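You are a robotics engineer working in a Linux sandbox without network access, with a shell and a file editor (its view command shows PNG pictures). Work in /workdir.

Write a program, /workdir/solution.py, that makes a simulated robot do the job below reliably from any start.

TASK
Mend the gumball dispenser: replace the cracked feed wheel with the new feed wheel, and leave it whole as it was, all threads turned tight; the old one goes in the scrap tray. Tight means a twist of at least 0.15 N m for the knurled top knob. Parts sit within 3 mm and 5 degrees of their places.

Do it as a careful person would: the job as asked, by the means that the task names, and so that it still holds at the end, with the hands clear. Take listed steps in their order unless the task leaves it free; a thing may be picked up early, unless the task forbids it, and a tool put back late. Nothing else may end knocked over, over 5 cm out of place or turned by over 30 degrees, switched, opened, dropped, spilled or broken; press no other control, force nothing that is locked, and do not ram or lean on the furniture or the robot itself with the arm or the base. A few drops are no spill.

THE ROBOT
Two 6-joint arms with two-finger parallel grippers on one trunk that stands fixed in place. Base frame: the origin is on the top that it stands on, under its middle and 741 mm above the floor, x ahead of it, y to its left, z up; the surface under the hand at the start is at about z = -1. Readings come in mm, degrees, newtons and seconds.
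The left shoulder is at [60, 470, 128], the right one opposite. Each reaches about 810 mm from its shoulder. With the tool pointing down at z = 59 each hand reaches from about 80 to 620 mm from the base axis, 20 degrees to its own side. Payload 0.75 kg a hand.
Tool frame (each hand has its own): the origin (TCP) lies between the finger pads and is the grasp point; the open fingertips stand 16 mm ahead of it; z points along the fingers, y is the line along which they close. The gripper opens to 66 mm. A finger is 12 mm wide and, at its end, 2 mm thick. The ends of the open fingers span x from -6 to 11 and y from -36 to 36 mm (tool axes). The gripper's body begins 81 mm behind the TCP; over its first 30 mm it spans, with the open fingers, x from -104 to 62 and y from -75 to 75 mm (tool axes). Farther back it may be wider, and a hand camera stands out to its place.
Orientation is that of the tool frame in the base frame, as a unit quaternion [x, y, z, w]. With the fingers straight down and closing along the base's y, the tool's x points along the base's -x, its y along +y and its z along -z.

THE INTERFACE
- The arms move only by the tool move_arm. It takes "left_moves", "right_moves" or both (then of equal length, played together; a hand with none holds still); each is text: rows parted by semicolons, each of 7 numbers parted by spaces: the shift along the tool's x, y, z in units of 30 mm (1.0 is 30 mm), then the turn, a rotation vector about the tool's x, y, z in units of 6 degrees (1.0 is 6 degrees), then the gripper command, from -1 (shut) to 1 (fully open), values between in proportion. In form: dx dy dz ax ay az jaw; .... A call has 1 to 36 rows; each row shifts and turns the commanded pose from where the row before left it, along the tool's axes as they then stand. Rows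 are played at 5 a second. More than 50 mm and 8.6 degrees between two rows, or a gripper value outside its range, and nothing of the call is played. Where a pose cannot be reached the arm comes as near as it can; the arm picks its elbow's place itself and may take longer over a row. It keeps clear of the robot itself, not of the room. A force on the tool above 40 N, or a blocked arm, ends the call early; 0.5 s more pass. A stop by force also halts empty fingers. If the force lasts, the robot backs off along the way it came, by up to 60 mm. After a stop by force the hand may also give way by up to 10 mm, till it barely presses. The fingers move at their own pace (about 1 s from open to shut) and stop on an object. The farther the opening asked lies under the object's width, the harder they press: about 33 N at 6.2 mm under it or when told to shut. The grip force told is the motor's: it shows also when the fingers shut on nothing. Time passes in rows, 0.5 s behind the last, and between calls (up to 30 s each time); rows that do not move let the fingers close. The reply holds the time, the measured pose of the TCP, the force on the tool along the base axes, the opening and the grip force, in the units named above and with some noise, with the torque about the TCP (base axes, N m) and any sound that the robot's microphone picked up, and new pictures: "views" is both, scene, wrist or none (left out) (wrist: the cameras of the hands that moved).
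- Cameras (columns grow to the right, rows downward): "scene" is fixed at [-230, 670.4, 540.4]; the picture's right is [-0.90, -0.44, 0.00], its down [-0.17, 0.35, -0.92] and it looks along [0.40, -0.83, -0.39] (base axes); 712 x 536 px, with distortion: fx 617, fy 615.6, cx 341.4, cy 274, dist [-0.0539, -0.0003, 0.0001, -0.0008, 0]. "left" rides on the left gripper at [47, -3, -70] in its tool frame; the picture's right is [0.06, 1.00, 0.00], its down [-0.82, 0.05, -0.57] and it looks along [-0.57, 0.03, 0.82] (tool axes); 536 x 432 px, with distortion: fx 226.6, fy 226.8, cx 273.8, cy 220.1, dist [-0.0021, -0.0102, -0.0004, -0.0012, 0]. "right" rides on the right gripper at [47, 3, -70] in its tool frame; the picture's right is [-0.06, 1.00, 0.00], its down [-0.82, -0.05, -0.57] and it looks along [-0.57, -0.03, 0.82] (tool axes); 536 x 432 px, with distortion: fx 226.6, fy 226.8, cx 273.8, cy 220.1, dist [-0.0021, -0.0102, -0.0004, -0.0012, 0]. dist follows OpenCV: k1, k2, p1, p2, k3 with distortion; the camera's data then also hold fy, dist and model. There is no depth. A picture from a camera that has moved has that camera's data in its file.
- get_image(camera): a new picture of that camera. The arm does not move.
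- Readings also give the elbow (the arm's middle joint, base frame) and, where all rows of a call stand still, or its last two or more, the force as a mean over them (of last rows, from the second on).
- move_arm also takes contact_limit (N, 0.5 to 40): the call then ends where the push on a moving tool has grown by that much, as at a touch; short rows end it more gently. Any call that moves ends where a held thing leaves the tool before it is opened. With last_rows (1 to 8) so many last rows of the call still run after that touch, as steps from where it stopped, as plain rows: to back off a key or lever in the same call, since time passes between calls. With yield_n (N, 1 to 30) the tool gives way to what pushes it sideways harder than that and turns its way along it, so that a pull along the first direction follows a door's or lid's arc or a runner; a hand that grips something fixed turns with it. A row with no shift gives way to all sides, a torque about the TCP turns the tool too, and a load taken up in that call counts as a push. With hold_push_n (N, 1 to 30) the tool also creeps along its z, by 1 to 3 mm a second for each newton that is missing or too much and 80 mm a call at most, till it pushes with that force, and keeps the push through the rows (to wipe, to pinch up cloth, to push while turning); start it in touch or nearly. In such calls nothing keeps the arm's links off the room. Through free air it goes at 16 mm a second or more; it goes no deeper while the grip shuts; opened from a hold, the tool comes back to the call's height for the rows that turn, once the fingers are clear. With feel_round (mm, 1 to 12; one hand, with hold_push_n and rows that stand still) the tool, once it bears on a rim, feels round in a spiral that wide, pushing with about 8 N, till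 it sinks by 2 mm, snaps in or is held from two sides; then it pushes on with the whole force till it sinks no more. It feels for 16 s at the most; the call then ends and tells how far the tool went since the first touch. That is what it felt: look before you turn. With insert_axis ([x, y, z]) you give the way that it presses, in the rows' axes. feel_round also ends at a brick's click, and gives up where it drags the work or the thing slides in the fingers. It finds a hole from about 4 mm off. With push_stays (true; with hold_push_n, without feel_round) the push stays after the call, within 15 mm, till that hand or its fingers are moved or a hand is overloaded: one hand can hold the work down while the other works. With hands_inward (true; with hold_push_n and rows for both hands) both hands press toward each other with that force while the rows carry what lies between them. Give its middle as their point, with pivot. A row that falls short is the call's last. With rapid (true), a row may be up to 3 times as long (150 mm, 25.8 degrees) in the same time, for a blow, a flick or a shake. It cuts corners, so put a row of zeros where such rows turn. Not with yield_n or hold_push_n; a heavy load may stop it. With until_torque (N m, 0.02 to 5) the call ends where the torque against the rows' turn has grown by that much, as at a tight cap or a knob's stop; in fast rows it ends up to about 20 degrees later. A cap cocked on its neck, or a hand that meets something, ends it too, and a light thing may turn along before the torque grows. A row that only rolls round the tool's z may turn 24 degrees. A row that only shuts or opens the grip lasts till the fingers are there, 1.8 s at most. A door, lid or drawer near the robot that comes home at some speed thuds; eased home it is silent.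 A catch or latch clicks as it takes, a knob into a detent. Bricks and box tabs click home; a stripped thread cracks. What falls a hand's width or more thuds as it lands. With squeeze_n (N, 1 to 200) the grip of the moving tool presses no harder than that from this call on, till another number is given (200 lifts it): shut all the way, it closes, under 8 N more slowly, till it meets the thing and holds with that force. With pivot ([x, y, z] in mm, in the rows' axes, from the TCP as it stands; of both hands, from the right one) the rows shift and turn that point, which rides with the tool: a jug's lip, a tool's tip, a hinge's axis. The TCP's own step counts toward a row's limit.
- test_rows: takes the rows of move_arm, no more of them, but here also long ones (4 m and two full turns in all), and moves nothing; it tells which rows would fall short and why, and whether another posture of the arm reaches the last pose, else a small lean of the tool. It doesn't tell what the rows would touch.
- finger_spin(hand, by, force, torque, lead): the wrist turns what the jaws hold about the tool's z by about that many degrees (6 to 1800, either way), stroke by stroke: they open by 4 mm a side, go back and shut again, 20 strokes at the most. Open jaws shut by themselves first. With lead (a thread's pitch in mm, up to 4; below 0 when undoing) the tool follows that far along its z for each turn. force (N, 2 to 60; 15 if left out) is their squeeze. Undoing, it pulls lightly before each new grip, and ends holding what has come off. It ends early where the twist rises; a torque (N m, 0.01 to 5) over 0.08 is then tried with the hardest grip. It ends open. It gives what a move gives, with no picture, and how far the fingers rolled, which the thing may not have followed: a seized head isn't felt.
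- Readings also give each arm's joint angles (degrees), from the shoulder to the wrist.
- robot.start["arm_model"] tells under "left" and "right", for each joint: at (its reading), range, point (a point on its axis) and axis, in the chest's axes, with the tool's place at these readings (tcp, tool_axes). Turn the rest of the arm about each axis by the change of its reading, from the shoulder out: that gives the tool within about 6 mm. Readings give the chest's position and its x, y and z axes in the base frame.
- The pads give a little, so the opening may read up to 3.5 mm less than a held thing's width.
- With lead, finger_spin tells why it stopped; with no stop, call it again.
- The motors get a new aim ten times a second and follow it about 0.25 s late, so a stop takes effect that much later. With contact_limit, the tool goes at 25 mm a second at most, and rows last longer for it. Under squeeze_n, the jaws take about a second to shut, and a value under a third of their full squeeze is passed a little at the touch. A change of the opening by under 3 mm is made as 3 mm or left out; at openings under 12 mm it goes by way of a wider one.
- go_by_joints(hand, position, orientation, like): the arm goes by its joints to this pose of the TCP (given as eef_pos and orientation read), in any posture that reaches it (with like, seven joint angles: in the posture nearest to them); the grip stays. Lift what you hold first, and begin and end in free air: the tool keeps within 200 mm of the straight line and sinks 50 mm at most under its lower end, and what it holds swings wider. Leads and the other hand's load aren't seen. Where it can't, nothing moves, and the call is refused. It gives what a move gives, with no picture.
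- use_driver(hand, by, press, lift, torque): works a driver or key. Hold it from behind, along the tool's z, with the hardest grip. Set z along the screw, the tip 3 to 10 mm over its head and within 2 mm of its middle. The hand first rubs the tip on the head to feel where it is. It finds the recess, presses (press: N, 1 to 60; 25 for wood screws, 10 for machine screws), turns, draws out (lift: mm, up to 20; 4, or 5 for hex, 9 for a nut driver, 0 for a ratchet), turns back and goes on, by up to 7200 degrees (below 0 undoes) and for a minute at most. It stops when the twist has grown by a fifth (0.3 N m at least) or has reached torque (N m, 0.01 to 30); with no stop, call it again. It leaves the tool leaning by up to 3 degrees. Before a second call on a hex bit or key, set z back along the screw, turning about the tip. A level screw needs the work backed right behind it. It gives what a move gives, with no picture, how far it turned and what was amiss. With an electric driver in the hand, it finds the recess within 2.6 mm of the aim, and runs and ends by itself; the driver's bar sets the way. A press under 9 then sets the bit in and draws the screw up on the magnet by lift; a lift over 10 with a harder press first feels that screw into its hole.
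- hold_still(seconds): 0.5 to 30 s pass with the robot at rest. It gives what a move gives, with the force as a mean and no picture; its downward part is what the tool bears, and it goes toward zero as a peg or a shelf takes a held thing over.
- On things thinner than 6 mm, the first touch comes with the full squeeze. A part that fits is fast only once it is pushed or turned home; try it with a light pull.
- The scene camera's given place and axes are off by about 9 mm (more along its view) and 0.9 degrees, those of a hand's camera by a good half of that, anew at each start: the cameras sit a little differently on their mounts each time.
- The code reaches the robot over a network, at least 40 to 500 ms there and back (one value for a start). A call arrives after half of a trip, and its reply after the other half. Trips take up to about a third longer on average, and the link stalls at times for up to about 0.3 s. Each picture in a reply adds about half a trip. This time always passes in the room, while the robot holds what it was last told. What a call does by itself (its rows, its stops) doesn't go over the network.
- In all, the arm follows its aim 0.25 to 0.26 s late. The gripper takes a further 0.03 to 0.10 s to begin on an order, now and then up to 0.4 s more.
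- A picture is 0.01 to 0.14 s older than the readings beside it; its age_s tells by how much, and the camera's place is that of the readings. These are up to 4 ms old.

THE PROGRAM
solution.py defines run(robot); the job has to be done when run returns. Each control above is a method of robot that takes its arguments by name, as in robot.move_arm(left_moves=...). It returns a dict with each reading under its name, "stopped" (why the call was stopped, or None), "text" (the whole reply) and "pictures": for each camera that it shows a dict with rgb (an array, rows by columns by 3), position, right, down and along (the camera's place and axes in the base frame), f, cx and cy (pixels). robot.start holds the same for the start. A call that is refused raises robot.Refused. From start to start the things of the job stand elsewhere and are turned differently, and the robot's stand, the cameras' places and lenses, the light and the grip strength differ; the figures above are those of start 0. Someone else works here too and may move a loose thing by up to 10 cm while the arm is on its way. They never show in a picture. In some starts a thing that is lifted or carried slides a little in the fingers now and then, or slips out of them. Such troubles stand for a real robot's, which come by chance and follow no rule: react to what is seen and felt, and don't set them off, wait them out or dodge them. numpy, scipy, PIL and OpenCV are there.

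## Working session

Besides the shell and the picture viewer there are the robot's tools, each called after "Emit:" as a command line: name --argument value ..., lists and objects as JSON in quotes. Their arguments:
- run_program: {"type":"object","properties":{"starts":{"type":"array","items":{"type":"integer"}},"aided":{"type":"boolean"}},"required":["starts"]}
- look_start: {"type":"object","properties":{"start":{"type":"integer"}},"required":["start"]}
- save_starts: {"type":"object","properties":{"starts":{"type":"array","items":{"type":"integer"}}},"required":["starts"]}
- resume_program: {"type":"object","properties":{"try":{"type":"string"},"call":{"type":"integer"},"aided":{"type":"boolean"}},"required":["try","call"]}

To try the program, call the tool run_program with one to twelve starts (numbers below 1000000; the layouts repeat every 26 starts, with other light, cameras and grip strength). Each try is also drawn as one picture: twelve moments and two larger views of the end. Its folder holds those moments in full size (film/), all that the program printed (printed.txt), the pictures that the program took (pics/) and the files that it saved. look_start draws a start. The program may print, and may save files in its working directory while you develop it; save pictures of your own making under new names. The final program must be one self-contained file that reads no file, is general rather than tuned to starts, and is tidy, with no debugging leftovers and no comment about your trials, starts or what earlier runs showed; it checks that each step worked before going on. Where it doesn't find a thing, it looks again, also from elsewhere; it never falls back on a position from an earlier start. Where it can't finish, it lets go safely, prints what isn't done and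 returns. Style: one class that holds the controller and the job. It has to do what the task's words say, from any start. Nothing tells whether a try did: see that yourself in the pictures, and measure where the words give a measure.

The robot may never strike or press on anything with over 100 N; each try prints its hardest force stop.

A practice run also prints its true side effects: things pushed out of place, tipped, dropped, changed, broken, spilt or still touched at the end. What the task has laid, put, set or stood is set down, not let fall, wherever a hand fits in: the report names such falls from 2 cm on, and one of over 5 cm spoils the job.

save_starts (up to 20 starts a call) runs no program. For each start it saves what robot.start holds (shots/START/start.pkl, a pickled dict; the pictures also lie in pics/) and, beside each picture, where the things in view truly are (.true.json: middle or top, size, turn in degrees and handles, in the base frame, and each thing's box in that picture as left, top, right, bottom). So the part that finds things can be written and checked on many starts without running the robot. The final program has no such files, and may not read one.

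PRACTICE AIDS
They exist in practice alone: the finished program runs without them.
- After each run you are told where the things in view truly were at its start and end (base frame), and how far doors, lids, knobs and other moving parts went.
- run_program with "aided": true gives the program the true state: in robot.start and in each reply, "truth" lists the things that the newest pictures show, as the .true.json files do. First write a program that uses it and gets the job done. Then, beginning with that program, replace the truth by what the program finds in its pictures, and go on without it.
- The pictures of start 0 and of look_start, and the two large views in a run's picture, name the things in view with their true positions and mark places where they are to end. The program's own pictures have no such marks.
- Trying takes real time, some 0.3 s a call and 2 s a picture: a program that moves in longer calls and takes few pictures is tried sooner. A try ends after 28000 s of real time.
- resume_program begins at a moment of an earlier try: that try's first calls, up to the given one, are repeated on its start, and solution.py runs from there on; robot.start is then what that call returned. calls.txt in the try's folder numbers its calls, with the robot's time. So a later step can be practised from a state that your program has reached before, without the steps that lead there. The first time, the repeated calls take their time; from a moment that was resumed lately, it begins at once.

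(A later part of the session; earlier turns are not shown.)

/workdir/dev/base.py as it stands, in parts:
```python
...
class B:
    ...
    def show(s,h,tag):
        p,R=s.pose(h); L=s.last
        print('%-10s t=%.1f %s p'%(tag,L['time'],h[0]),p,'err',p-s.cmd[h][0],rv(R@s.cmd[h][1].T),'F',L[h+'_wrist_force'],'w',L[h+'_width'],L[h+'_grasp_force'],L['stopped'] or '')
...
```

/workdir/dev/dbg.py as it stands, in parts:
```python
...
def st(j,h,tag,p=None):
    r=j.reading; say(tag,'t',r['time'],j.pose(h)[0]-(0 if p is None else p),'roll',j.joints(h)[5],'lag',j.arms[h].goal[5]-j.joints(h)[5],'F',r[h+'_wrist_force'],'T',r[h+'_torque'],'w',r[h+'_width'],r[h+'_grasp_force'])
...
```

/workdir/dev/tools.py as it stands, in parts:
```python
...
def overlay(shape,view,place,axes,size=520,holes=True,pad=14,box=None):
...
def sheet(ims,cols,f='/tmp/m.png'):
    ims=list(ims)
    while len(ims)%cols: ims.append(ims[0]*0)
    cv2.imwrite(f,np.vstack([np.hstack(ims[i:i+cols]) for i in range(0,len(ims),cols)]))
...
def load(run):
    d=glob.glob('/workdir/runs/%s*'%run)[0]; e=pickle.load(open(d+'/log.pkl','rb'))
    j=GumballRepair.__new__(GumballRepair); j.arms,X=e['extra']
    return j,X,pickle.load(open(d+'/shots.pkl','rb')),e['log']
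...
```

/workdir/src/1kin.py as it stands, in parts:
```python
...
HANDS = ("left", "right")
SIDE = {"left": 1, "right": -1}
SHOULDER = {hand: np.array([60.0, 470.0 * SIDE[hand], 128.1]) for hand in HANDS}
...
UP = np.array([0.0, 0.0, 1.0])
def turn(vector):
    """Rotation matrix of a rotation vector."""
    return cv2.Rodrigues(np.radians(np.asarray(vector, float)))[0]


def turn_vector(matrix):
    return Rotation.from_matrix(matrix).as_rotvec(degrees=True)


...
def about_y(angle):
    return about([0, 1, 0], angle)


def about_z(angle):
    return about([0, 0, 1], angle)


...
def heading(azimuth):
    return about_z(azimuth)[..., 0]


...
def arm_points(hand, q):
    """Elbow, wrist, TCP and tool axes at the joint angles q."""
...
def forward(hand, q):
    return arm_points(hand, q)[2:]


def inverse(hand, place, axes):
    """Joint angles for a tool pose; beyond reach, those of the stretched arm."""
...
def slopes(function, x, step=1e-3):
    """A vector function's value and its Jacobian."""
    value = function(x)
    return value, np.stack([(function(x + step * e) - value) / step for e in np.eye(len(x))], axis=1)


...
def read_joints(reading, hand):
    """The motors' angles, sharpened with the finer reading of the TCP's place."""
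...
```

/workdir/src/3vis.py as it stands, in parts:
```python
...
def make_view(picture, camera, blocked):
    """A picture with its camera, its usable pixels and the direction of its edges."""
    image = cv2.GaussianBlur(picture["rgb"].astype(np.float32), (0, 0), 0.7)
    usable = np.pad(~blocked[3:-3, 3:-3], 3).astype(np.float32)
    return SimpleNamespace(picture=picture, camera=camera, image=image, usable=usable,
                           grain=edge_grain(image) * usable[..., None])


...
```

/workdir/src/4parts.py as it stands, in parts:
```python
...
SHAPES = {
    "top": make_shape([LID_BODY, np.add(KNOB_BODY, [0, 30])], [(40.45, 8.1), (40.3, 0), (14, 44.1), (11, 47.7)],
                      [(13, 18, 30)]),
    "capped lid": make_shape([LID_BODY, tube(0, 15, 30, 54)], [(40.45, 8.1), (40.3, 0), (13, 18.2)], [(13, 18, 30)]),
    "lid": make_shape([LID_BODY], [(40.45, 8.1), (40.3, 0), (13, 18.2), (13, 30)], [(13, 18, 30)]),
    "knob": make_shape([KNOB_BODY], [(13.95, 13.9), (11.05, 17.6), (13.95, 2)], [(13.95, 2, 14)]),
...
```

```bash
cd /workdir; sed 's/  */ /g; s/\[ /[/g; s/ \]/]/g' runs/014_start0/out.txt | cut -c1-220; for s in 31 37; do echo == $s; sed 's/  */ /g; s/\[ /[/g; s/ \]/]/g' runs/014_start$s/out.txt | grep -v 'match#\|plan' | cut -c1-200; done
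```

```text
[24] stock (base [156.8 -15. -0.8]) (new wheel [143.5 -211.6 -1.1]) (tray [197. 183.5 -1.8])
[24] === STATE unscrew t 50.70
[28] ...match#0 capped lid 1 d [0.1 1. 0.3] yaw -0.00 s 0.89
[30] ...match#1 capped lid 2 d [0. 0. 0.] yaw -0.00 s 0.88
[87] ..settle True 7 [0.3 -0.2 -0.2]
[92] truth (base [162. -11. 113.] -112 0) (lid [163. -13. 204.] -112 0) (knob [164. -12. 233.] 122 0)
[92] === STATE knob_aside t 203.80
[92] .plan {hand:left tilt:0 azimuth:230 target:aside place:[288. 376. -0.8] yaw:0.00 cost:4.91}
[98] ...match#2 capped lid 1 d [0.7 0.3 -0.1] yaw -0.00 s 0.93
[100] ...match#3 capped lid 2 d [-0. -0. -0.2] yaw -0.00 s 0.91
[114] ..settle False 12 [2.1 1.4 2.5]
[127] ..settle False 12 [1.3 0.1 1.]
[130] ..gauge#4 [-0.1 -0. 19.3] d [0.9 1.1 -0.8] [-0.1 -0.2 -0.] lean 0.41 s 0.61 w 27.00
[133] ..gauge#5 [0. -0.3 19.3] d [0.2 -0.2 0.] [0.4 0.3 0.] lean 0.86 s 0.70 w 27.00
[144] ..lower -0.99 9 side 0.87 lag 0.53 [0.5 2.6 3.9 1.5] F (4 11 23 25 -4) end [-0.2 0.1 -0.6]
[148] truth (base [162. -11. 113.] -112 0) (knob [292. 376. 8.] 123 0)
[148] === STATE lid_aside t 281.30
[148] .plan {hand:left tilt:10 azimuth:290 target:aside place:[456. 124. -0.8] yaw:0.00 cost:5.68}
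[152] ...match#6 lid 1 d [0.4 0. -0.1] yaw -0.00 s 0.77
[154] ...match#7 lid 2 d [-0.1 -0.1 0.] yaw -0.00 s 0.76
[164] ..gauge#8 [7.4 -0.1 36.6] d [0.1 0.1 0.4] [0.1 0. -0.] lean 0.63 s 0.80 w 25.20
[167] ..gauge#9 [7.4 -0.1 36.6] d [0. 0. -0.] [-0.1 -0.1 0.] lean 0.27 s 0.77 w 25.20
[176] ..lower -1.98 8 side 1.94 lag 2.33 [2.3 5.9 9.2 2.1] F (2 5 13 11 -2) end [0.7 -1.1 -1.8]
[180] truth (base [162. -11. 113.] -112 0) (lid [462. 124. 14.] -112 0)
[180] === STATE globe_aside t 330.80
[180] .plan {hand:right tilt:20 azimuth:90 target:aside place:[260. -352. -0.8] yaw:50.00 cost:9.84}
[186] ...match#10 seated globe 1 d [0.6 0. -0.] yaw -0.00 s 0.77
[188] ...match#11 seated globe 2 d [0. 0. -0.] yaw -0.00 s 0.74
[198] ..gauge#12 [40.5 -0.6 105.5] d [0.5 -0.3 -0.2] [0. 0.1 -0.] lean 0.40 s 0.57 w 48.10
[201] ..gauge#13 [41. -0.5 105.4] d [0.5 0.1 -0.2] [-0. 0.2 0.] lean 0.04 s 0.50 w 48.10
[212] ..lower -0.56 10 side 1.84 lag 0.56 [0.6 2.5 4.6 1.3] F (3 11 15 24 -2) end [-0.9 1.6 -0.4]
[216] truth (base [162. -11. 113.] -112 0) (globe [266. -349. 53.] -62 0)
[216] === STATE plate_aside t 397.50
[216] .plan {hand:left tilt:40 azimuth:310 target:aside place:[36. 236. -0.8] yaw:50.00 cost:7.56}
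[222] ...match#14 base with plate 1 d [-0.7 1.3 -0.1] yaw 144.00 s 0.77
[223] .plan {hand:left tilt:40 azimuth:310 target:aside place:[36. 236. -0.8] yaw:194.00 cost:7.57}
[226] ...match#15 base with plate 1 d [0.2 -0.1 -0.3] yaw -8.00 s 0.77
[228] ...match#16 base with plate 2 d [-0. 0.1 0.1] yaw 0.00 s 0.77
[237] ..gauge#17 [14.5 -0.2 21.4] d [0.3 0.4 -0.8] [0.1 0.4 -0.1] lean 0.95 s 0.79 w 28.90
[240] ..gauge#18 [14.6 -0.1 21.5] d [0.1 0.1 0.1] [-0.2 -0. 0.1] lean 0.23 s 0.87 w 28.50
[251] ..lower 0.84 9 side 1.17 lag 1.46 [1.5 3.4 5.5 1.1] F (4 9 13 19 -2) end [0.5 -0.9 0.8]
[255] truth (base [162. -11. 113.] -112 0) (plate [42. 234. 8.] -61 0)
[255] === STATE cracked_tray t 469.40
[255] .plan {hand:left tilt:40 azimuth:220 target:tray place:[197. 183.5 2.2] yaw:466.00 cost:3.10}
[260] ...match#19 base with wheel 1 d [0.8 -0. -0.1] yaw 22.08 s 0.75
[261] .plan {hand:left tilt:40 azimuth:220 target:tray place:[197. 183.5 2.2] yaw:488.08 cost:3.11}
[264] ...match#20 base with wheel 1 d [-0.1 -0. -0.] yaw -0.13 s 0.76
[266] ...match#21 base with wheel 2 d [0. 0. -0.] yaw 0.08 s 0.78
[278] ..settle True 7 [-0.2 0.3 -1.2]
[282] ..gauge#22 [18.5 0. 25.2] d [0.9 -0.7 -1.3] [3.2 0.2 3.2] lean 0.70 s 0.76 w 17.80
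[284] ..gauge#23 [18.4 0.1 25.3] d [-0.1 0. 0.1] [0. -0. -0.1] lean 0.52 s 0.74 w 17.80
[293] ..lower 1.07 8 side 0.88 lag 1.30 [1.1 2. 4.5 1.4] F (3 3 8 14 1) end [0.5 -0.8 1.2]
[297] truth (base [162. -11. 113.] -112 0) (cracked [202. 182. 18.] -142 0)
[297] === STATE new_seat t 540.00
[297] .plan {hand:right tilt:40 azimuth:350 target:seat place:[158.6 -12.4 86.5] yaw:158.03 cost:3.22}
[302] ...match#24 wheel 1 d [-1.2 -1. -0.5] yaw -0.01 s 0.87
[304] ...match#25 wheel 2 d [0.1 0.2 0.2] yaw -0.04 s 0.88
[311] ..gauge#26 [18.6 0.1 26.8] d [0.2 0.5 -0.6] [-0.2 0.1 -0.] lean 0.53 s 0.81 w 18.50
[317] ...match#27 base 2 d [0.6 -1.5 0.2] yaw -2.49 s 0.82
[319] ..gauge#28 [19.2 -0. 26.3] d [0.6 -0.2 -0.5] [3.3 -0. 3.6] lean 0.32 s 0.78 w 17.80
[329] ..settle True 9 [0.1 -0.3 -0.3]
[375] ..lower 2.26 46 side 2.02 lag 5.48 [2.1 5.1 8. 2.] F (6 5 9 10 -3) end [0.1 0.1 2.6]
[379] truth (base [162. -11. 113.] -112 0) (new [164. -12. 102.] 122 0)
[379] === STATE plate_seat t 651.50
[379] .plan {hand:left tilt:40 azimuth:350 target:seat place:[159.3 -13.9 94.7] yaw:155.54 cost:3.26}
[385] ...match#29 plate 1 d [-0.4 0.4 0.2] yaw -24.00 s 0.87
[386] .plan {hand:left tilt:35 azimuth:0 target:seat place:[159.3 -13.9 94.7] yaw:155.54 cost:3.69}
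[389] ...match#30 plate 1 d [0.1 -0.2 0.3] yaw 0.00 s 0.85
[391] ...match#31 plate 2 d [0.1 0. -0.1] yaw 12.00 s 0.85
[392] .plan {hand:left tilt:40 azimuth:350 target:seat place:[159.3 -13.9 94.7] yaw:155.54 cost:3.46}
[395] ...match#32 plate 1 d [-0. 0.2 -0.2] yaw -20.00 s 0.86
[396] .plan {hand:left tilt:35 azimuth:10 target:seat place:[159.3 -13.9 94.7] yaw:155.54 cost:3.69}
[399] ...match#33 plate 1 d [-0.1 -0.4 0.4] yaw 20.00 s 0.82
[400] .plan {hand:left tilt:40 azimuth:350 target:seat place:[159.3 -13.9 94.7] yaw:155.54 cost:3.46}
[403] ...match#34 plate 1 d [0.1 0.3 -0.3] yaw -4.00 s 0.85
[405] ...match#35 plate 2 d [-0. -0.1 0.1] yaw -12.00 s 0.86
[406] .plan {hand:left tilt:35 azimuth:10 target:seat place:[159.3 -13.9 94.7] yaw:155.54 cost:3.69}
[409] ...match#36 plate 1 d [0.2 -0.2 -0.1] yaw 36.00 s 0.81
[410] .XX bring Failure('the plate could not be moved')
[410] Traceback (most recent call last):
 File "solution.py", line 1339, in run
 try: j.mend(); save_state(j,'end')
 ~~~~~~^^
 File "solution.py", line 1246, in mend
 self.bring(name, "seat")
 ~~~~~~~~~~^^^^^^^^^^^^^^
 File "solution.py", line 1292, in w
 try: r=f(j,*a,**k)
 ~^^^^^^^^^^
 File "solution.py", line 1198, in bring
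 raise Failure(f"the {name} could not be moved")
<run_path>.Failure: the plate could not be moved

[410] === STATE fail t 704.60
== 31
[24] stock (base [308. -23.7 -4.2]) (new wheel [88.7 -284.7 -4.3]) (tray [64.5 178.3 -6.7])
[24] === STATE unscrew t 51.60
[55] ..settle True 11 [0.5 -0.1 0.4]
[74] ..settle True 7 [-0.6 -0.2 -0.6]
[88] ..settle True 10 [-0.1 -0.3 0.2]
[98] ..settle True 6 [0.1 0.2 0.1]
[115] ..settle True 7 [-0.6 -0.1 -1.4]
[126] ..settle True 7 [-0. 0.1 -1.4]
[131] truth (base [306. -24. 108.] -8 0) (lid [307. -22. 199.] -8 0) (knob [306. -22. 229.] -149 0)
[131] === STATE knob_aside t 237.30
[148] ..gauge#4 [0.7 -0.1 18.2] d [0.3 0.1 -0.9] [0.3 0.4 -0.] lean 0.12 s 0.68 w 27.60
[151] ..gauge#5 [0.8 -0.1 18.1] d [0. -0. -0.1] [0.1 0. -0.] lean 0.25 s 0.75 w 27.60
[162] ..lower -2.55 10 side 0.80 lag 1.02 [1. 2.9 4.2 1.6] F (4 11 18 20 -5) end [0.9 0.8 -2.1]
[166] truth (base [306. -24. 108.] -8 0) (knob [290. -322. 3.] -150 0)
[166] === STATE lid_aside t 282.50
[185] ..settle True 9 [0.2 0.5 1.]
[188] ..gauge#8 [13. 0.3 38.9] d [0.6 0.7 0.5] [-0.2 -0.8 0.1] lean 0.97 s 0.77 w 24.90
[191] ..gauge#9 [12.5 0.2 39.2] d [-0.4 -0.1 0.2] [-0.1 0. 0.] lean 0.18 s 0.79 w 24.60
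[200] ..lower 1.41 8 side 1.03 lag 0.17 [0.1 1.9 4.5 1.1] F (3 4 13 20 -2) end [0.3 -1. 1.3]
[204] truth (base [306. -24. 108.] -8 0) (lid [284. 293. 9.] 128 0)
[204] === STATE globe_aside t 348.40
[218] ..gauge#12 [59.9 2.2 99.3] d [2.1 1.1 2.3] [-0.5 -0.6 0.3] lean 0.88 s 0.58 w 51.10
[221] ..gauge#13 [59.7 3.1 99.5] d [-0.2 0.9 0.2] [-0.4 -0.1 0.2] lean 0.64 s 0.57 w 51.30
[229] ..lower -0.54 6 side 1.24 lag -1.33 [-1.3 3. 7.4 4.7] F (1 5 7 9 -5) end [-0.2 0.2 2.]
[233] truth (base [306. -24. 108.] -8 0) (globe [566. -69. 48.] -30 0)
[233] === STATE plate_aside t 417.20
[250] ..gauge#17 [15.2 0. 21.] d [0.9 -0.1 -0.8] [-0.2 0.6 -0.4] lean 0.94 s 0.85 w 28.50
[253] ..gauge#18 [15.3 0. 20.9] d [0.1 -0. -0.1] [0.1 0.1 0.2] lean 0.30 s 0.91 w 28.50
[263] ..lower 0.09 8 side 1.67 lag 0.12 [0.1 1.8 4.1 1.2] F (3 3 7 15 0) end [1.2 -0.2 0.1]
[267] truth (base [306. -24. 108.] -8 0) (plate [234. -239. 3.] -59 0)
[267] === STATE cracked_tray t 475.20
[281] ..gauge#21 [18.5 0.1 26.2] d [-0.1 0.2 -0.7] [-0.2 -0.6 -0.5] lean 0.42 s 0.78 w 18.40
[285] ..gauge#22 [18.5 0.1 26.3] d [0. -0. 0.1] [-0.1 -0. -0.2] lean 0.11 s 0.78 w 18.40
[294] ..lower 1.52 8 side 0.65 lag 0.86 [0.9 2.9 5.3 1.4] F (3 5 11 17 0) end [-0.1 -0.9 1.7]
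[298] truth (base [306. -24. 108.] -8 0) (cracked [60. 178. 13.] 172 0)
[298] === STATE new_seat t 546.50
[315] ..XX take Mishap('the fingers missed the new wheel')
[315] Traceback (most recent call last):
 File "solution.py", line 1339, in run
 try: j.mend(); save_state(j,'end')
 ~~~~~~^^
 File "solution.py", line 1246, in mend
 self.bring(name, "seat")
 ~~~~~~~~~~^^^^^^^^^^^^^^
 File "solution.py", line 1292, in w
 try: r=f(j,*a,**k)
 ~^^^^^^^^^^
 File "solution.py", line 1191, in bring
 self.take(move.hand, name)
 ~~~~~~~~~^^^^^^^^^^^^^^^^^
 File "solution.py", line 1292, in w
 try: r=f(j,*a,**k)
 ~^^^^^^^^^^
 File "solution.py", line 1134, in take
 raise Mishap(f"the fingers missed the {name}")
<run_path>.Mishap: the fingers missed the new wheel

[315] === STATE fail t 585.20
== 37
[24] stock (base [9.6 135.6 -7.2]) (new wheel [112.8 -179.9 -5.4]) (tray [57.1 287.5 -6.7])
[24] === STATE unscrew t 47.90
[45] ..settle True 6 [0. -0. -0.1]
[91] truth (base [5. 134. 109.] -98 0) (lid [8. 134. 200.] -98 0) (knob [8. 134. 230.] 127 0)
[91] === STATE knob_aside t 200.70
[106] ..settle True 7 [0.4 0.1 0.1]
[109] ..gauge#4 [0.4 0.1 19.4] d [0.1 0.2 0.2] [-0.2 0.3 -0.] lean 0.33 s 0.78 w 27.80
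[112] ..gauge#5 [0.4 0.1 19.5] d [-0. 0. 0.1] [0.1 -0.2 0.] lean 0.66 s 0.70 w 27.80
[120] ..lower 2.14 6 side 1.64 lag -0.39 [-0.4 2.5 5. 0.9] F (2 5 12 18 -1) end [0.5 -0.8 1.6]
[124] truth (base [5. 134. 109.] -98 0) (knob [339. 238. 4.] 127 0)
[124] === STATE lid_aside t 250.70
[140] ..gauge#8 [7.4 0.2 37.9] d [0.1 -0.3 0.5] [-0.5 -0. 0.1] lean 0.51 s 0.75 w 23.50
[143] ..gauge#9 [7.4 0.2 37.9] d [-0. -0. 0.] [0. -0.1 0.] lean 0.58 s 0.73 w 23.50
[152] ..lower 2.65 8 side 1.18 lag 1.35 [1.4 3.3 5.2 1.3] F (4 8 18 20 -6) end [1.4 -0.4 2.7]
[156] truth (base [5. 134. 109.] -98 0) (lid [283. 322. 10.] -102 0)
[156] === STATE globe_aside t 302.30
[171] ..gauge#12 [39.6 0.9 103.7] d [0.3 0.8 -0.1] [-0.2 0.3 0.1] lean 0.50 s 0.58 w 45.10
[174] ..gauge#13 [40. 0.9 103.6] d [0.4 0. -0.1] [-0. 0.2 0.] lean 0.26 s 0.58 w 45.30
[182] ..lower 3.42 6 side 1.14 lag 1.65 [1.7 5.2 9.1 2.5] F (3 6 12 14 -4) end [0.2 -1.6 4.1]
[186] truth (base [5. 134. 109.] -98 0) (globe [424. 127. 49.] -58 0)
[186] === STATE plate_aside t 358.30
[203] ..gauge#17 [14.8 0.1 22.8] d [0.2 0.5 -0.6] [-0.3 0. 0.3] lean 0.62 s 0.83 w 28.30
[206] ..gauge#18 [14.8 0. 22.8] d [0. -0. -0.1] [0. 0.1 -0.] lean 0.14 s 0.84 w 28.30
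[215] ..lower 2.33 8 side 1.74 lag 1.52 [1.5 4.3 7. 1.4] F (3 5 12 16 -3) end [1.9 0.4 2.4]
[219] truth (base [5. 134. 109.] -98 0) (plate [259. 182. 4.] -9 0)
[219] === STATE cracked_tray t 420.10
[239] ..gauge#22 [19.3 -0.1 25.3] d [0.6 -0.1 -1.9] [3.2 0.2 3.3] lean 0.66 s 0.77 w 18.40
[241] ..gauge#23 [19.2 -0.1 25.4] d [-0. -0. 0.1] [0.2 -0. 0.2] lean 0.53 s 0.85 w 18.40
[252] ..lower 1.16 9 side 1.57 lag 0.36 [0.2 1.8 3.4 0.9] F (4 5 19 20 -3) end [-0.2 -0. 1.1]
[256] truth (base [5. 134. 109.] -98 0) (cracked [52. 286. 14.] -111 0)
[256] === STATE new_seat t 495.60
[276] ..gauge#26 [18. -0.2 26.4] d [0. -0.3 -1.] [0.2 0.3 -0.1] lean 0.53 s 0.85 w 18.60
[284] ..gauge#28 [18. -0.2 26.5] d [-0. -0. 0.1] [-0.1 -0.1 -0.1] lean 0.10 s 0.77 w 18.60
[296] ..settle True 11 [0.3 0.1 -0.7]
[311] ..lower 98.42 15 side 1.96 lag 5.76 [5.2 5.3 9.4 6.4] F (4 4 4 4 -5) end [0.7 -2.1 102.7]
[313] ..gauge#29 [18. -0.2 26.5] d [-0. 0. 0.] [-0.1 -0.1 -0.1] lean 0.98 s 0.78 w 18.60
[326] ..settle False 12 [0.1 0.1 1.1]
[333] ..lower 132.71 7 side 1.54 lag 3.33 [0.3 4.4 8.6 2.4] F (9 7 8 8 -4) end [0.1 0.5 133.]
[335] ..gauge#30 [18. -0.2 26.6] d [0. 0. 0.] [-0.1 0. -0.1] lean 0.59 s 0.78 w 18.60
[342] ..lower 141.26 5 side 1.66 lag 4.26 [0.6 4.8 8.8 1.2] F (4 8 8 9 -5) end [0.4 0.2 140.4]
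[344] ..gauge#31 [18.5 -0.2 26.1] d [0.5 -0. -0.5] [-3.1 0.6 -3.7] lean 0.45 s 0.77 w 18.40
[352] ..settle True 7 [0.1 0.2 -0.5]
[371] ..lower 80.80 19 side 1.60 lag 4.38 [4.4 5.1 8.4 6.2] F (2 4 4 4 -3) end [1.1 -1. 84.9]
[373] ..gauge#32 [18.8 -0.3 25.5] d [0.3 -0.1 -0.6] [-1.4 1.9 -1.5] lean 1.56 s 0.72 w 18.20
[393] ..lower 89.60 17 side 1.61 lag 6.36 [6.4 6.1 7.2 7.6] F (3 3 3 3 -4) end [0.9 1.3 95.1]
[395] ..gauge#33 [19. -0.1 25.2] d [0.1 0.2 -0.3] [-2. -0.3 -1.7] lean 0.79 s 0.75 w 17.90
[405] ..lower 140.29 5 side 0.46 lag -0.03 [-0. 4.2 8.1 3.1] F (5 -3 5 8 -4) end [0. 0.1 141.3]
[407] ..gauge#34 [19. -0.1 25.2] d [-0. -0. 0.] [-0.1 -0. -0.2] lean 0.49 s 0.75 w 17.90
[414] ..settle True 6 [0.2 0.2 0.9]
[419] ..lower 141.63 5 side 1.67 lag 0.96 [1. 5.1 9.5 1.9] F (4 6 8 8 -5) end [-1.9 -1.6 141.5]
[421] ..gauge#35 [19. -0.1 25.2] d [0. -0. -0.] [-0.2 0.1 -0.3] lean 0.29 s 0.75 w 17.90
[434] ..settle False 12 [-0.1 -0.9 0.5]
[439] ..lower 141.56 5 side 1.10 lag 1.14 [1.1 5.4 9.7 2.1] F (5 6 7 8 -5) end [0.4 -0.9 141.6]
[441] ..gauge#36 [19. -0.1 25.1] d [0. -0. -0.] [-0.2 0. -0.2] lean 0.46 s 0.75 w 17.70
[450] ..settle True 8 [0.3 0.1 -0.8]
[455] ..lower 141.52 5 side 1.57 lag 2.63 [2.6 6.8 11. 5.8] F (5 4 7 6 -5) end [0.1 -1.8 145.2]
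[457] ..gauge#37 [19. -0.1 25.1] d [-0. -0. 0.] [-0.1 0. -0.1] lean 0.59 s 0.75 w 17.70
[466] ..lower 141.31 5 side 0.94 lag 2.40 [2.4 6.5 10.6 3.] F (3 6 7 7 -5) end [0.4 -1. 142.3]
[468] ..gauge#38 [19. -0.1 25.2] d [-0. -0. 0.] [-0.1 -0. -0.1] lean 0.41 s 0.75 w 17.70
[481] ..settle False 12 [-1.6 0.3 1.3]
[486] ..lower 139.85 5 side 1.78 lag -0.65 [-0.6 3.1 7.2 3.7] F (4 6 6 7 -4) end [-0.9 -1.7 141.4]
[487] ..XX put_on Mishap('the new wheel did not go down to its seat')
[487] Traceback (most recent call last):
 File "solution.py", line 1339, in run
 try: j.mend(); save_state(j,'end')
 ~~~~~~^^
 File "solution.py", line 1246, in mend
 self.bring(name, "seat")
 ~~~~~~~~~~^^^^^^^^^^^^^^
 File "solution.py", line 1292, in w
 try: r=f(j,*a,**k)
 ~^^^^^^^^^^
 File "solution.py", line 1193, in bring
 self.put_on(move.hand)
 ~~~~~~~~~~~^^^^^^^^^^^
 File "solution.py", line 1292, in w
 try: r=f(j,*a,**k)
 ~^^^^^^^^^^
 File "solution.py", line 1182, in put_on
 raise Mishap(f"the {name} did not go down to its seat")
<run_path>.Mishap: the new wheel did not go down to its seat

[487] === STATE fail t 743.60
```

```bash
cd /workdir && cat >> dev/tools.py <<'E'
def rundir(r,s=None): return sorted(glob.glob('/workdir/runs/%03d_*'%int(r) if s is None else '/workdir/runs/%03d_start%s'%(int(r),s)))[0]
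def unpack(s):
    pic=dict(s[0],rgb=cv2.imdecode(s[0]['rgb'],1)); h,w=pic['rgb'].shape[:2]
    return make_view(pic,s[1],np.unpackbits(s[2]).reshape(h,w)>0)
def seen(r,s): return pickle.load(open(rundir(r,s)+'/seen.pkl','rb'))
def log(r,s): return pickle.load(open(rundir(r,s)+'/log.pkl','rb'))['log']
E
cat > dev/show.py <<'E'
# show.py run start idx...  -> overlays
exec(open('/workdir/dev/tools.py').read())
S=seen(*sys.argv[1:3]); ims=[]
for k in sys.argv[3:]:
    nm,V,p,R=S[int(k.rstrip('f'))]
    for v in V: ims.append(overlay(SHAPES[nm],unpack(v),p,R,420,pad=150 if k.endswith('f') else 14))
sheet(ims,min(4,len(ims)))
E
cat > dev/o.sh <<'E'
#!/bin/bash
# o.sh run start [grep -v pattern]
sed 's/  */ /g; s/\[ /[/g; s/ \]/]/g' /workdir/runs/$(printf %03d $((10#$1)))_start$2/out.txt | grep -v "${3:-zzzz}" | grep -v '^ \|^$' | cut -c1-${4:-200}
E
chmod +x dev/o.sh; python3 dev/show.py 14 0 14 15 29 31 32 33 36; dev/o.sh 14 31 | grep -A5 new_seat; python3 - <<'E'
exec(open('/workdir/dev/tools.py').read())
L=log(14,31)
for i in range(298,315):
    n,k,d=L[i]; T=[(t['centre'],t['yaw']) for t in d.get('truth') or [] if t['name']=='new feed wheel' and 'centre' in t]
    print(i+1,d['time'],d['stack'][-3:],d['right_eef_pos'],d['right_width'],d['right_wrist_force'],T)
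E
```

```text
[298] === STATE new_seat t 546.50
[298] .plan {hand:right tilt:40 azimuth:340 target:seat place:[307.2 -24.2 86.3] yaw:140.88 cost:3.17}
[304] ...match#23 wheel 1 d [-0.7 0.2 0.4] yaw -0.17 s 0.90
[306] ...match#24 wheel 2 d [0. -0. -0.] yaw 0.02 s 0.45
[315] ..XX take Mishap('the fingers missed the new wheel')
[315] Traceback (most recent call last):
299 555.0 ['park', 'travel', 'play'] [301.1, -440.3, 325.6] 66.0 [2.2, 1.2, -3.4] [([90.0, -284.0, 9.0], -130.0)]
300 562.9 ['park', 'travel', 'play'] [301.1, -440.3, 325.7] 66.0 [2.6, 1.6, -3.1] [([90.0, -284.0, 9.0], -130.0)]
301 564.3 ['park', 'travel', 'play'] [301.1, -440.3, 325.7] 66.0 [0.6, 1.8, -3.7] [([90.0, -284.0, 9.0], -130.0)]
302 565.1 ['reach_for', 'set_opening', 'play'] [300.2, -442.5, 326.4] 66.0 [3.9, 0.2, -0.7] [([90.0, -284.0, 9.0], -130.0)]
303 572.7 ['reach_for', 'travel', 'play'] [40.8, -277.6, 79.2] 66.0 [-0.7, 1.2, 2.5] [([90.0, -284.0, 9.0], -130.0)]
304 573.5 ['look', 'snap', 'play'] [40.7, -279.6, 75.2] 66.0 [1.5, -5.3, 0.7] [([90.0, -284.0, 9.0], -130.0)]
305 574.9 ['reach_for', 'line', 'play'] [58.7, -282.6, 51.4] 66.0 [-0.6, -0.1, 3.9] [([102.0, -230.0, 9.0], -133.0)]
306 575.7 ['look', 'snap', 'play'] [59.6, -282.9, 50.0] 66.0 [0.0, 0.8, 4.0] [([102.0, -230.0, 9.0], -133.0)]
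307 577.1 ['reach_for', 'set_opening', 'play'] [59.6, -283.1, 49.5] 34.0 [-1.2, 1.1, 4.3] [([102.0, -230.0, 9.0], -133.0)]
308 579.0 ['reach_for', 'line', 'play'] [75.4, -288.6, 29.6] 34.0 [-1.9, 0.6, 4.9] [([102.0, -230.0, 9.0], -133.0)]
309 580.2 ['reach_for', 'line', 'play'] [80.5, -291.0, 23.9] 34.0 [-1.0, 0.3, 3.6] [([102.0, -230.0, 9.0], -133.0)]
310 581.0 ['reach_for', 'settle', 'play'] [80.7, -291.3, 23.4] 34.0 [0.4, -0.8, 2.9] [([102.0, -230.0, 9.0], -133.0)]
311 581.8 ['reach_for', 'settle', 'play'] [80.2, -291.8, 23.0] 34.0 [2.0, -0.2, 1.7] [([102.0, -230.0, 9.0], -133.0)]
312 582.7 ['reach_for', 'settle', 'play'] [80.4, -292.0, 22.8] 34.0 [1.4, -1.2, 2.1] [([102.0, -230.0, 9.0], -133.0)]
313 583.5 ['reach_for', 'settle', 'play'] [79.5, -290.7, 24.5] 34.0 [0.9, -3.7, 0.8] [([102.0, -230.0, 9.0], -133.0)]
314 584.3 ['reach_for', 'settle', 'play'] [79.6, -291.3, 24.1] 34.0 [0.8, -3.4, 0.8] [([102.0, -230.0, 9.0], -133.0)]
315 585.2 ['take', 'set_opening', 'play'] [79.4, -291.5, 24.1] 0.0 [0.8, -4.1, 0.7] [([102.0, -230.0, 9.0], -133.0)]
```

View /tmp/m.png

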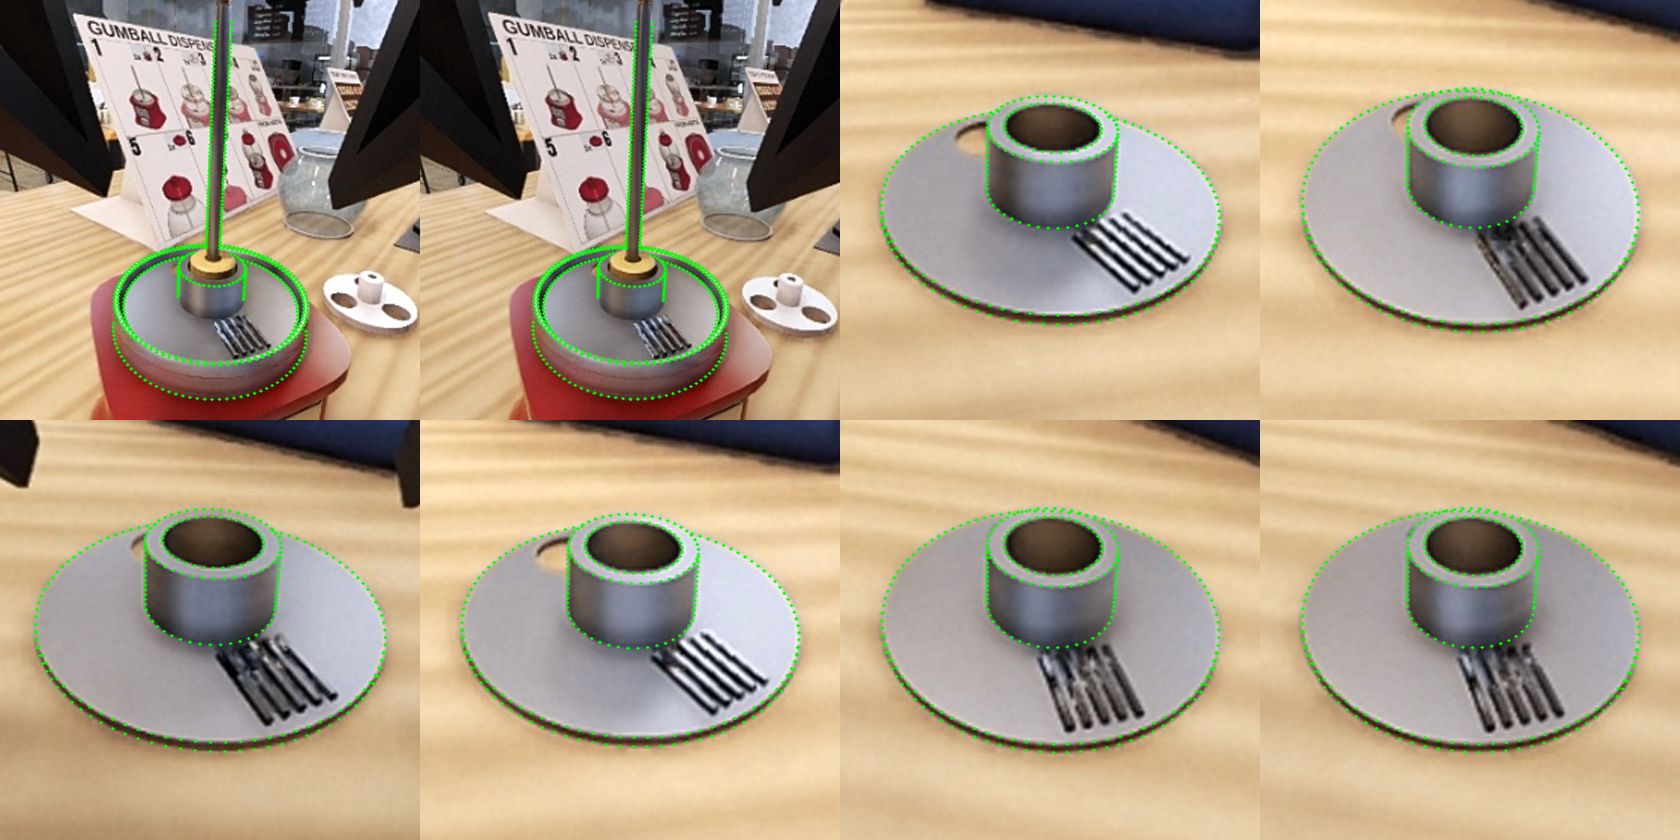

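```bash
cd /workdir && cat > dev/a6.py <<'E'
exec(open('/workdir/dev/tools.py').read())
def jac(h,q):
    p0,R0=forward(h,q)
    return slopes(lambda x:np.r_[forward(h,x)[0]/1000,np.radians(turn_vector(forward(h,x)[1]@R0.T))],q)[1]*180/np.pi
def table(r,s,h):
    rows=[]
    for i,(n,k,d) in enumerate(log(r,s)):
        if h+'_moves' not in k or 'roll' in d['stack']: continue
        q=read_joints(d,h); a=d['arms'][h]; c=inverse(h,*a['aim']); tau=jac(h,q).T@np.r_[d[h+'_wrist_force'],d[h+'_torque']]
        rows.append(SimpleNamespace(i=i+1,q=q,e=c-q,tau=-tau,way=a['way'],miss=a['goal']-a['cal'][:6]-q,bias=a['bias'],st=d['stack'],goal=a['goal']))
    return rows
if __name__=='__main__':
  for s in (0,31,37):
    for h in HANDS:
        R=table(14,s,h); E=np.array([r.e for r in R]); T=np.array([r.tau for r in R])
        k=[np.polyfit(T[:,i],E[:,i],1) for i in range(6)]
        print(s,h,'Nm/deg',np.array([np.polyfit(E[:,i],T[:,i],1)[0] for i in range(6)]),'off',np.array([a[1] for a in k]),'res',np.array([np.std(E[:,i]-np.polyval(k[i],T[:,i])) for i in range(6)]))
        for kind,f in (('swing',lambda r:r.st[-2] in('swing','travel')),('line',lambda r:r.st[-2]=='line' and 'lower' not in r.st),('settle',lambda r:r.st[-2]=='settle')):
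            o=[]
            for i in range(6):
                X=[(r.way[i],r.e[i]) for p,r in zip(R,R[1:]) if f(r) and abs(r.q[i]-p.q[i])>.12]
                X=np.array(X); c=np.polyfit(X[:,0],X[:,1],1) if len(X)>3 and X[:,0].std()>0 else None
                o.append('%.2f±%.2f'%(c[0],np.std(X[:,1]-np.polyval(c,X[:,0]))) if c is not None else '-')
            print('    ',kind,*o)
E
python3 dev/a6.py; python3 - <<'E'
__name__='x'; exec(open('/workdir/dev/a6.py').read())
for r in table(14,37,'right'):
    if 283<=r.i<=312: print(r.i,r.st[-2][:6],'way',r.way.astype(int),'miss',r.miss,'tau',r.tau.round(1), (forward('right',r.goal-r.miss)[0]-forward('right',r.goal)[0]).round(1))
E
```

```text
0 left Nm/deg [ 0.06  0.6   1.67 -0.01  0.11  0.01] off [ 0.12 -0.54  0.29 -0.33 -0.29  0.26] res [0.35 0.88 0.49 0.52 0.46 0.43]
     swing -0.05±0.57 0.54±0.53 0.30±0.57 0.22±0.56 0.28±0.37 0.22±0.50
     line 0.11±0.18 0.96±0.51 0.48±0.42 0.06±0.34 0.24±0.45 0.10±0.32
     settle 0.20±0.11 1.40±0.14 0.20±0.36 0.16±0.35 0.16±0.31 -0.09±0.33
0 right Nm/deg [0.09 0.72 2.78 0.07 0.03 0.02] off [ 0.12 -0.21  0.04 -0.16 -0.25  0.68] res [0.42 0.78 0.36 0.6  0.44 0.7 ]
     swing -0.28±0.55 0.63±0.57 0.30±0.38 0.18±0.60 0.34±0.34 0.19±0.73
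     line 0.12±0.23 1.06±0.32 0.49±0.35 0.11±0.68 0.22±0.26 0.07±0.58
     settle 0.02±0.10 1.00±0.15 0.36±0.29 0.07±0.35 0.14±0.29 0.08±0.37
31 left Nm/deg [-0.02  0.59  3.18 -0.14  0.27  0.02] off [-0.15  0.14 -0.06  0.04 -0.06 -0.1 ] res [0.55 0.7  0.35 0.48 0.33 0.49]
     swing -0.25±0.65 0.77±0.44 0.39±0.35 0.10±0.58 0.20±0.29 0.23±0.60
     line 0.09±0.09 0.70±0.18 0.59±0.19 0.06±0.31 0.32±0.29 0.18±0.20
     settle - - 0.26±0.25 - 0.08±0.15 -
31 right Nm/deg [ 0.11  0.21  0.47  0.02 -0.34  0.01] off [ 0.11 -0.79  0.71  0.05 -0.38  0.29] res [0.41 1.16 0.97 0.59 0.61 0.53]
     swing -0.24±0.57 0.91±0.79 0.22±0.87 -0.14±0.56 0.22±0.58 0.11±0.61
     line 0.21±0.24 1.09±0.74 0.20±0.92 0.06±0.73 0.07±0.62 0.05±0.46
     settle 0.27±0.29 0.73±0.86 0.16±0.65 0.05±0.36 0.06±0.39 0.09±0.21
37 left Nm/deg [0.06 0.6  1.08 0.   0.08 0.01] off [ 0.23 -0.42 -0.11 -0.4  -0.2   0.86] res [0.49 0.95 0.63 0.52 0.53 0.52]
     swing -0.13±0.58 0.97±0.87 0.57±0.68 -0.01±0.44 0.30±0.43 0.25±0.63
     line 0.22±0.47 0.61±0.71 0.56±0.66 0.22±0.52 0.32±0.57 0.31±0.40
     settle 0.25±0.33 0.97±0.44 0.35±0.19 0.19±0.42 0.10±0.17 0.08±0.36
37 right Nm/deg [ 0.07 -0.19  2.68 -0.1  -1.4  -0.01] off [-0.38 -1.67  0.04  0.91 -0.12 -0.23] res [0.23 1.02 0.46 0.32 0.34 0.32]
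     swing 0.03±0.34 0.69±0.74 0.33±0.61 0.30±0.31 0.28±0.33 0.19±0.38
     line 0.03±0.19 1.11±0.35 0.46±0.44 0.08±0.27 0.29±0.28 0.23±0.14
     settle 0.07±0.14 1.10±0.25 0.17±0.43 0.08±0.19 0.15±0.30 0.07±0.19
283 travel way [ 1 -1  1  1 -1 -1] miss [ 0.16 -1.44  1.33  0.35 -0.96 -0.41] tau [1.5 1.  3.4 0.  3.7 0. ] [ 2.6  2.3 -8.5]
284 snap way [ 1 -1  1  1 -1 -1] miss [-0.02 -0.07 -0.17  0.06  0.15  0.19] tau [ 2.3  1.5  3.8  0.2  3.8 -0. ] [ 0.1  0.4 -1.7]
285 line way [ 1 -1  1  1 -1 -1] miss [ 0.   -0.18 -0.17 -0.16  0.2   0.28] tau [ 1.4  0.5  3.4 -0.1  3.6 -0. ] [-0.3  0.8 -2.5]
286 settle way [ 1 -1 -1 -1  1  1] miss [ 0.01  0.32 -0.74 -0.17  0.51  0.37] tau [ 0.3 -2.2 -0.8  0.3  0.5  0. ] [-0.2 -0.2 -0.5]
287 settle way [ 1 -1 -1 -1 -1  1] miss [ 0.09  0.43  0.02  0.32 -0.26  0.05] tau [ 0.4 -1.8 -1.4  0.3 -0.6 -0. ] [ 1.7 -1.7  3.7]
288 settle way [ 1 -1  1  1 -1 -1] miss [ 0.03  0.49 -0.14  0.1   0.06 -0.03] tau [ 2.4  0.9  3.3  0.2  3.3 -0. ] [ 0.6 -1.1  4.1]
289 settle way [-1 -1  1  1 -1 -1] miss [-0.04  0.59 -0.82 -0.37  0.45  0.2 ] tau [ 1.6  1.3  3.8 -0.1  3.5  0. ] [-1.4 -1.2  2. ]
290 settle way [-1 -1 -1 -1  1  1] miss [-0.04  0.59 -0.29  0.2   0.09 -0.21] tau [-0.7 -2.9 -2.1  0.2 -0.7 -0. ] [ 0.1 -1.5  4.1]
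291 settle way [-1 -1 -1  1  1 -1] miss [-0.03  0.6   0.11  0.21 -0.12 -0.32] tau [ 0.1 -3.1 -2.4  0.5 -0.8 -0. ] [ 0.2 -1.5  6.5]
292 settle way [ 1 -1 -1  1 -1 -1] miss [ 0.06  0.56  0.75  0.1  -0.36 -0.06] tau [-0.4 -2.3 -2.2  0.4 -1.1  0. ] [ 0.7 -1.2 10.1]
293 settle way [ 1 -1  1  1 -1 -1] miss [-0.04  0.58 -0.16  0.11  0.16  0.1 ] tau [ 1.8  0.9  3.5  0.1  3.4 -0. ] [-0.1 -1.   5.1]
294 settle way [-1 -1  1  1  1 -1] miss [-0.15  0.59 -0.45  0.19  0.18  0.05] tau [ 0.2 -1.3 -0.1  0.2  0.8 -0. ] [-1.1 -1.5  3.2]
295 settle way [-1 -1 -1  1  1  1] miss [-0.02  0.59 -0.32 -0.21  0.17  0.19] tau [-0.7 -2.5 -1.7  0.2 -0.5  0. ] [-0.8 -1.3  4.6]
296 settle way [-1 -1 -1 -1  1  1] miss [ 0.13  0.57 -0.19 -0.39  0.12  0.09] tau [ 1.3 -1.5  0.1  0.4  1.   0. ] [ 0.2 -1.1  5.6]
297 line way [-1 -1  1  1 -1 -1] miss [ 0.09  0.38 -0.21  0.01  0.11 -0.27] tau [ 1.   0.6  3.2 -0.3  3.2 -0.1] [ 1.  -0.7  2.7]
298 line way [-1 -1  1  1 -1 -1] miss [ 0.07  0.62 -0.76  0.14  0.48 -0.3 ] tau [ 1.8  0.7  3.3 -0.   3.2 -0. ] [ 1.3 -1.   2. ]
299 line way [-1 -1  1  1 -1 -1] miss [ 0.11  0.42 -0.31  0.21  0.19 -0.33] tau [ 1.4  0.9  3.3 -0.1  3.1 -0. ] [ 1.8 -0.7  2.3]
300 line way [-1 -1  1  1 -1 -1] miss [ 0.09  0.8  -0.87  0.16  0.66 -0.14] tau [ 1.5  0.4  3.5 -0.1  3.5 -0. ] [ 1.7 -1.   3.2]
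301 line way [-1 -1  1  1 -1 -1] miss [ 0.08  0.94 -0.71  0.12  0.65 -0.25] tau [ 1.6  0.7  3.4 -0.1  3.2  0. ] [ 1.5 -1.1  5.8]
302 line way [-1 -1  1  1 -1 -1] miss [ 0.06  0.94 -0.97  0.07  0.82 -0.15] tau [ 0.6  0.8  3.7 -0.4  3.3 -0. ] [ 1.2 -1.1  4.4]
303 line way [-1 -1  1  1 -1 -1] miss [ 0.05  0.89 -0.99  0.06  0.74 -0.25] tau [ 1.3  0.9  3.9 -0.3  3.4  0. ] [ 1.1 -1.3  3.6]
304 line way [-1 -1  1  1 -1 -1] miss [ 0.02  0.79 -0.78  0.13  0.57 -0.33] tau [ 1.3  0.8  3.5 -0.2  3.   0. ] [ 0.8 -1.3  3.6]
305 line way [-1 -1  1  1 -1 -1] miss [ 0.03  0.78 -0.8   0.11  0.61 -0.32] tau [ 1.3  0.5  3.4 -0.2  3.1  0. ] [ 0.9 -1.2  3.4]
306 line way [-1 -1  1  1 -1 -1] miss [ 0.02  0.83 -0.81  0.08  0.68 -0.4 ] tau [ 1.1 -0.2  3.1 -0.1  3.   0. ] [ 0.8 -1.1  4. ]
307 line way [-1 -1  1  1 -1 -1] miss [ 0.02  0.95 -0.99  0.07  0.85 -0.38] tau [ 1.6  0.9  3.8 -0.2  3.2  0. ] [ 0.9 -1.2  4.3]
308 line way [-1 -1  1  1 -1 -1] miss [ 0.01  1.03 -0.99  0.06  0.93 -0.45] tau [ 1.1  0.4  3.7 -0.3  3.3 -0. ] [ 0.9 -1.1  5.2]
309 line way [-1 -1  1  1 -1 -1] miss [ 0.01  1.15 -1.22 -0.05  1.06 -0.43] tau [ 0.6  0.7  3.8 -0.5  3.1  0. ] [ 0.7 -1.4  5.3]
310 line way [-1 -1  1  1 -1 -1] miss [ 0.01  1.14 -0.41  0.16  0.44 -0.2 ] tau [ 0.3  1.   3.4 -0.5  2.7 -0. ] [ 0.8 -1.2  9.4]
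311 line way [-1  1 -1 -1  1  1] miss [ 0.08  1.19 -1.08 -0.2   0.68  0.43] tau [-1.3 -2.1 -3.3  0.2 -2.1 -0.1] [ 0.7 -2.1  6.4]
312 line way [-1  1 -1 -1  1  1] miss [ 0.1   1.44 -1.26 -0.06  0.71  0.38] tau [-1.6 -2.2 -3.8  0.2 -3.1  0. ] [ 0.9 -2.9  7.8]
```

```bash
cd /workdir && cat > dev/a7.py <<'E'
__name__='x'; exec(open('/workdir/dev/a6.py').read())
from scipy.optimize import least_squares
def grav(h,Q):
    e,w,p,R=arm_points(h,Q); u=heading(Q[:,0]); c=(w+p)/2
    r=lambda a,b:((a-b)*u).sum(1)/500
    ax=about_z(Q[:,0])@about_y(Q[:,1]+Q[:,2])@about_z(Q[:,3])
    return np.c_[0*Q[:,0],r(c,SHOULDER[h]),r(c,e),-np.cross(c-w,UP).__mul__(ax[...,2]).sum(1)/100,-np.cross(c-w,UP).__mul__(ax[...,1]).sum(1)/100,0*Q[:,0]]
run=int(sys.argv[1])
for s in sys.argv[2:]:
    for h in HANDS:
        L=log(run,s); X=[]; pq=None
        for n,k,d in L:
            if h+'_moves' not in k or 'roll' in d['stack']: continue
            q=read_joints(d,h); a=d['arms'][h]; st=d['stack']
            if st[-2]=='snap' and pq is not None: X.append((q,a['aim'],a['way'],abs(q-ppq)>1.5,0))
            elif st[-2]=='settle' and 'grip_knob' not in st: X.append((q,a['aim'],np.sign(q-pq),abs(q-pq)>.15,1))
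            ppq=pq if pq is not None else q*0; pq=q
        Q=np.array([x[0] for x in X]); P=np.array([x[1][0] for x in X]); A=np.array([x[1][1] for x in X]); W=np.array([x[2] for x in X]); M=np.array([x[3] for x in X]); K=np.array([x[4] for x in X])[:,None]; G=grav(h,Q)
        P0=np.array([280,150*SIDE[h],335])
        def res(x):
            D=turn(x[3:6]); return (inverse(h,P0+x[:3]+(P-P0)@D.T,D@A)-Q-W*np.where(K,x[18:24],x[6:12])-G*x[12:18])*M
        x=least_squares(lambda x:np.r_[res(x).ravel(),x*.01],np.zeros(24),loss='soft_l1',f_scale=.15).x; r=res(x)
        print(s,h,len(X),'D',x[:6],'sag',x[13:17],'\n   db',x[6:12],'db_settle',x[18:],'rms',np.sqrt((r**2).sum(0)/M.sum(0)))
E
python3 dev/a7.py 14 0 31 37
```

```text
0 left 79 D [-1.97  2.41  6.63 -0.85 -0.63  0.29] sag [-1.51 -0.24 -0.93  0.28] 
   db [ 0.02  0.67  0.34 -0.03  0.19  0.15] db_settle [ 0.16  0.84  0.1   0.13 -0.02 -0.02] rms [0.21 0.32 0.46 0.3  0.27 0.4 ]
0 right 40 D [-1.22 -1.48  5.5   0.89 -0.45  0.25] sag [-0.83 -0.46  0.24 -0.43] 
   db [-0.19  0.52  0.16 -0.13  0.23 -0.26] db_settle [ 0.06  0.    0.26  0.1  -0.04  0.15] rms [0.26 0.55 0.48 0.26 0.37 0.53]
31 left 29 D [-2.01  2.98  7.53 -1.01 -0.58  0.04] sag [-1.25 -0.44 -0.29 -0.33] 
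   db [0.   0.64 0.41 0.14 0.17 0.12] db_settle [ 0.   -0.    0.22  0.    0.04  0.07] rms [0.16 0.31 0.26 0.14 0.19 0.19]
31 right 51 D [-1.09 -2.54  9.06  1.1  -1.    0.14] sag [-1.29 -0.62  0.29 -0.57] 
   db [-0.02  0.73  0.15  0.23  0.09  0.14] db_settle [ 0.18  0.27  0.08  0.04 -0.03  0.2 ] rms [0.18 0.63 0.65 0.31 0.4  0.4 ]
37 left 57 D [-2.03  3.46  4.85 -0.41 -0.56  0.57] sag [-1.69 -0.18 -0.47 -0.03] 
   db [ 0.19  0.76  0.27 -0.03  0.19  0.2 ] db_settle [ 0.15  1.24  0.36  0.02  0.11 -0.27] rms [0.31 0.32 0.39 0.32 0.23 0.44]
37 right 112 D [-1.09  0.19  4.36  0.23 -0.78  0.09] sag [-1.56 -0.5  -0.34 -0.07] 
   db [0.06 0.54 0.3  0.1  0.2  0.17] db_settle [0.01 1.09 0.18 0.09 0.09 0.06] rms [0.2  0.38 0.53 0.22 0.36 0.21]
```

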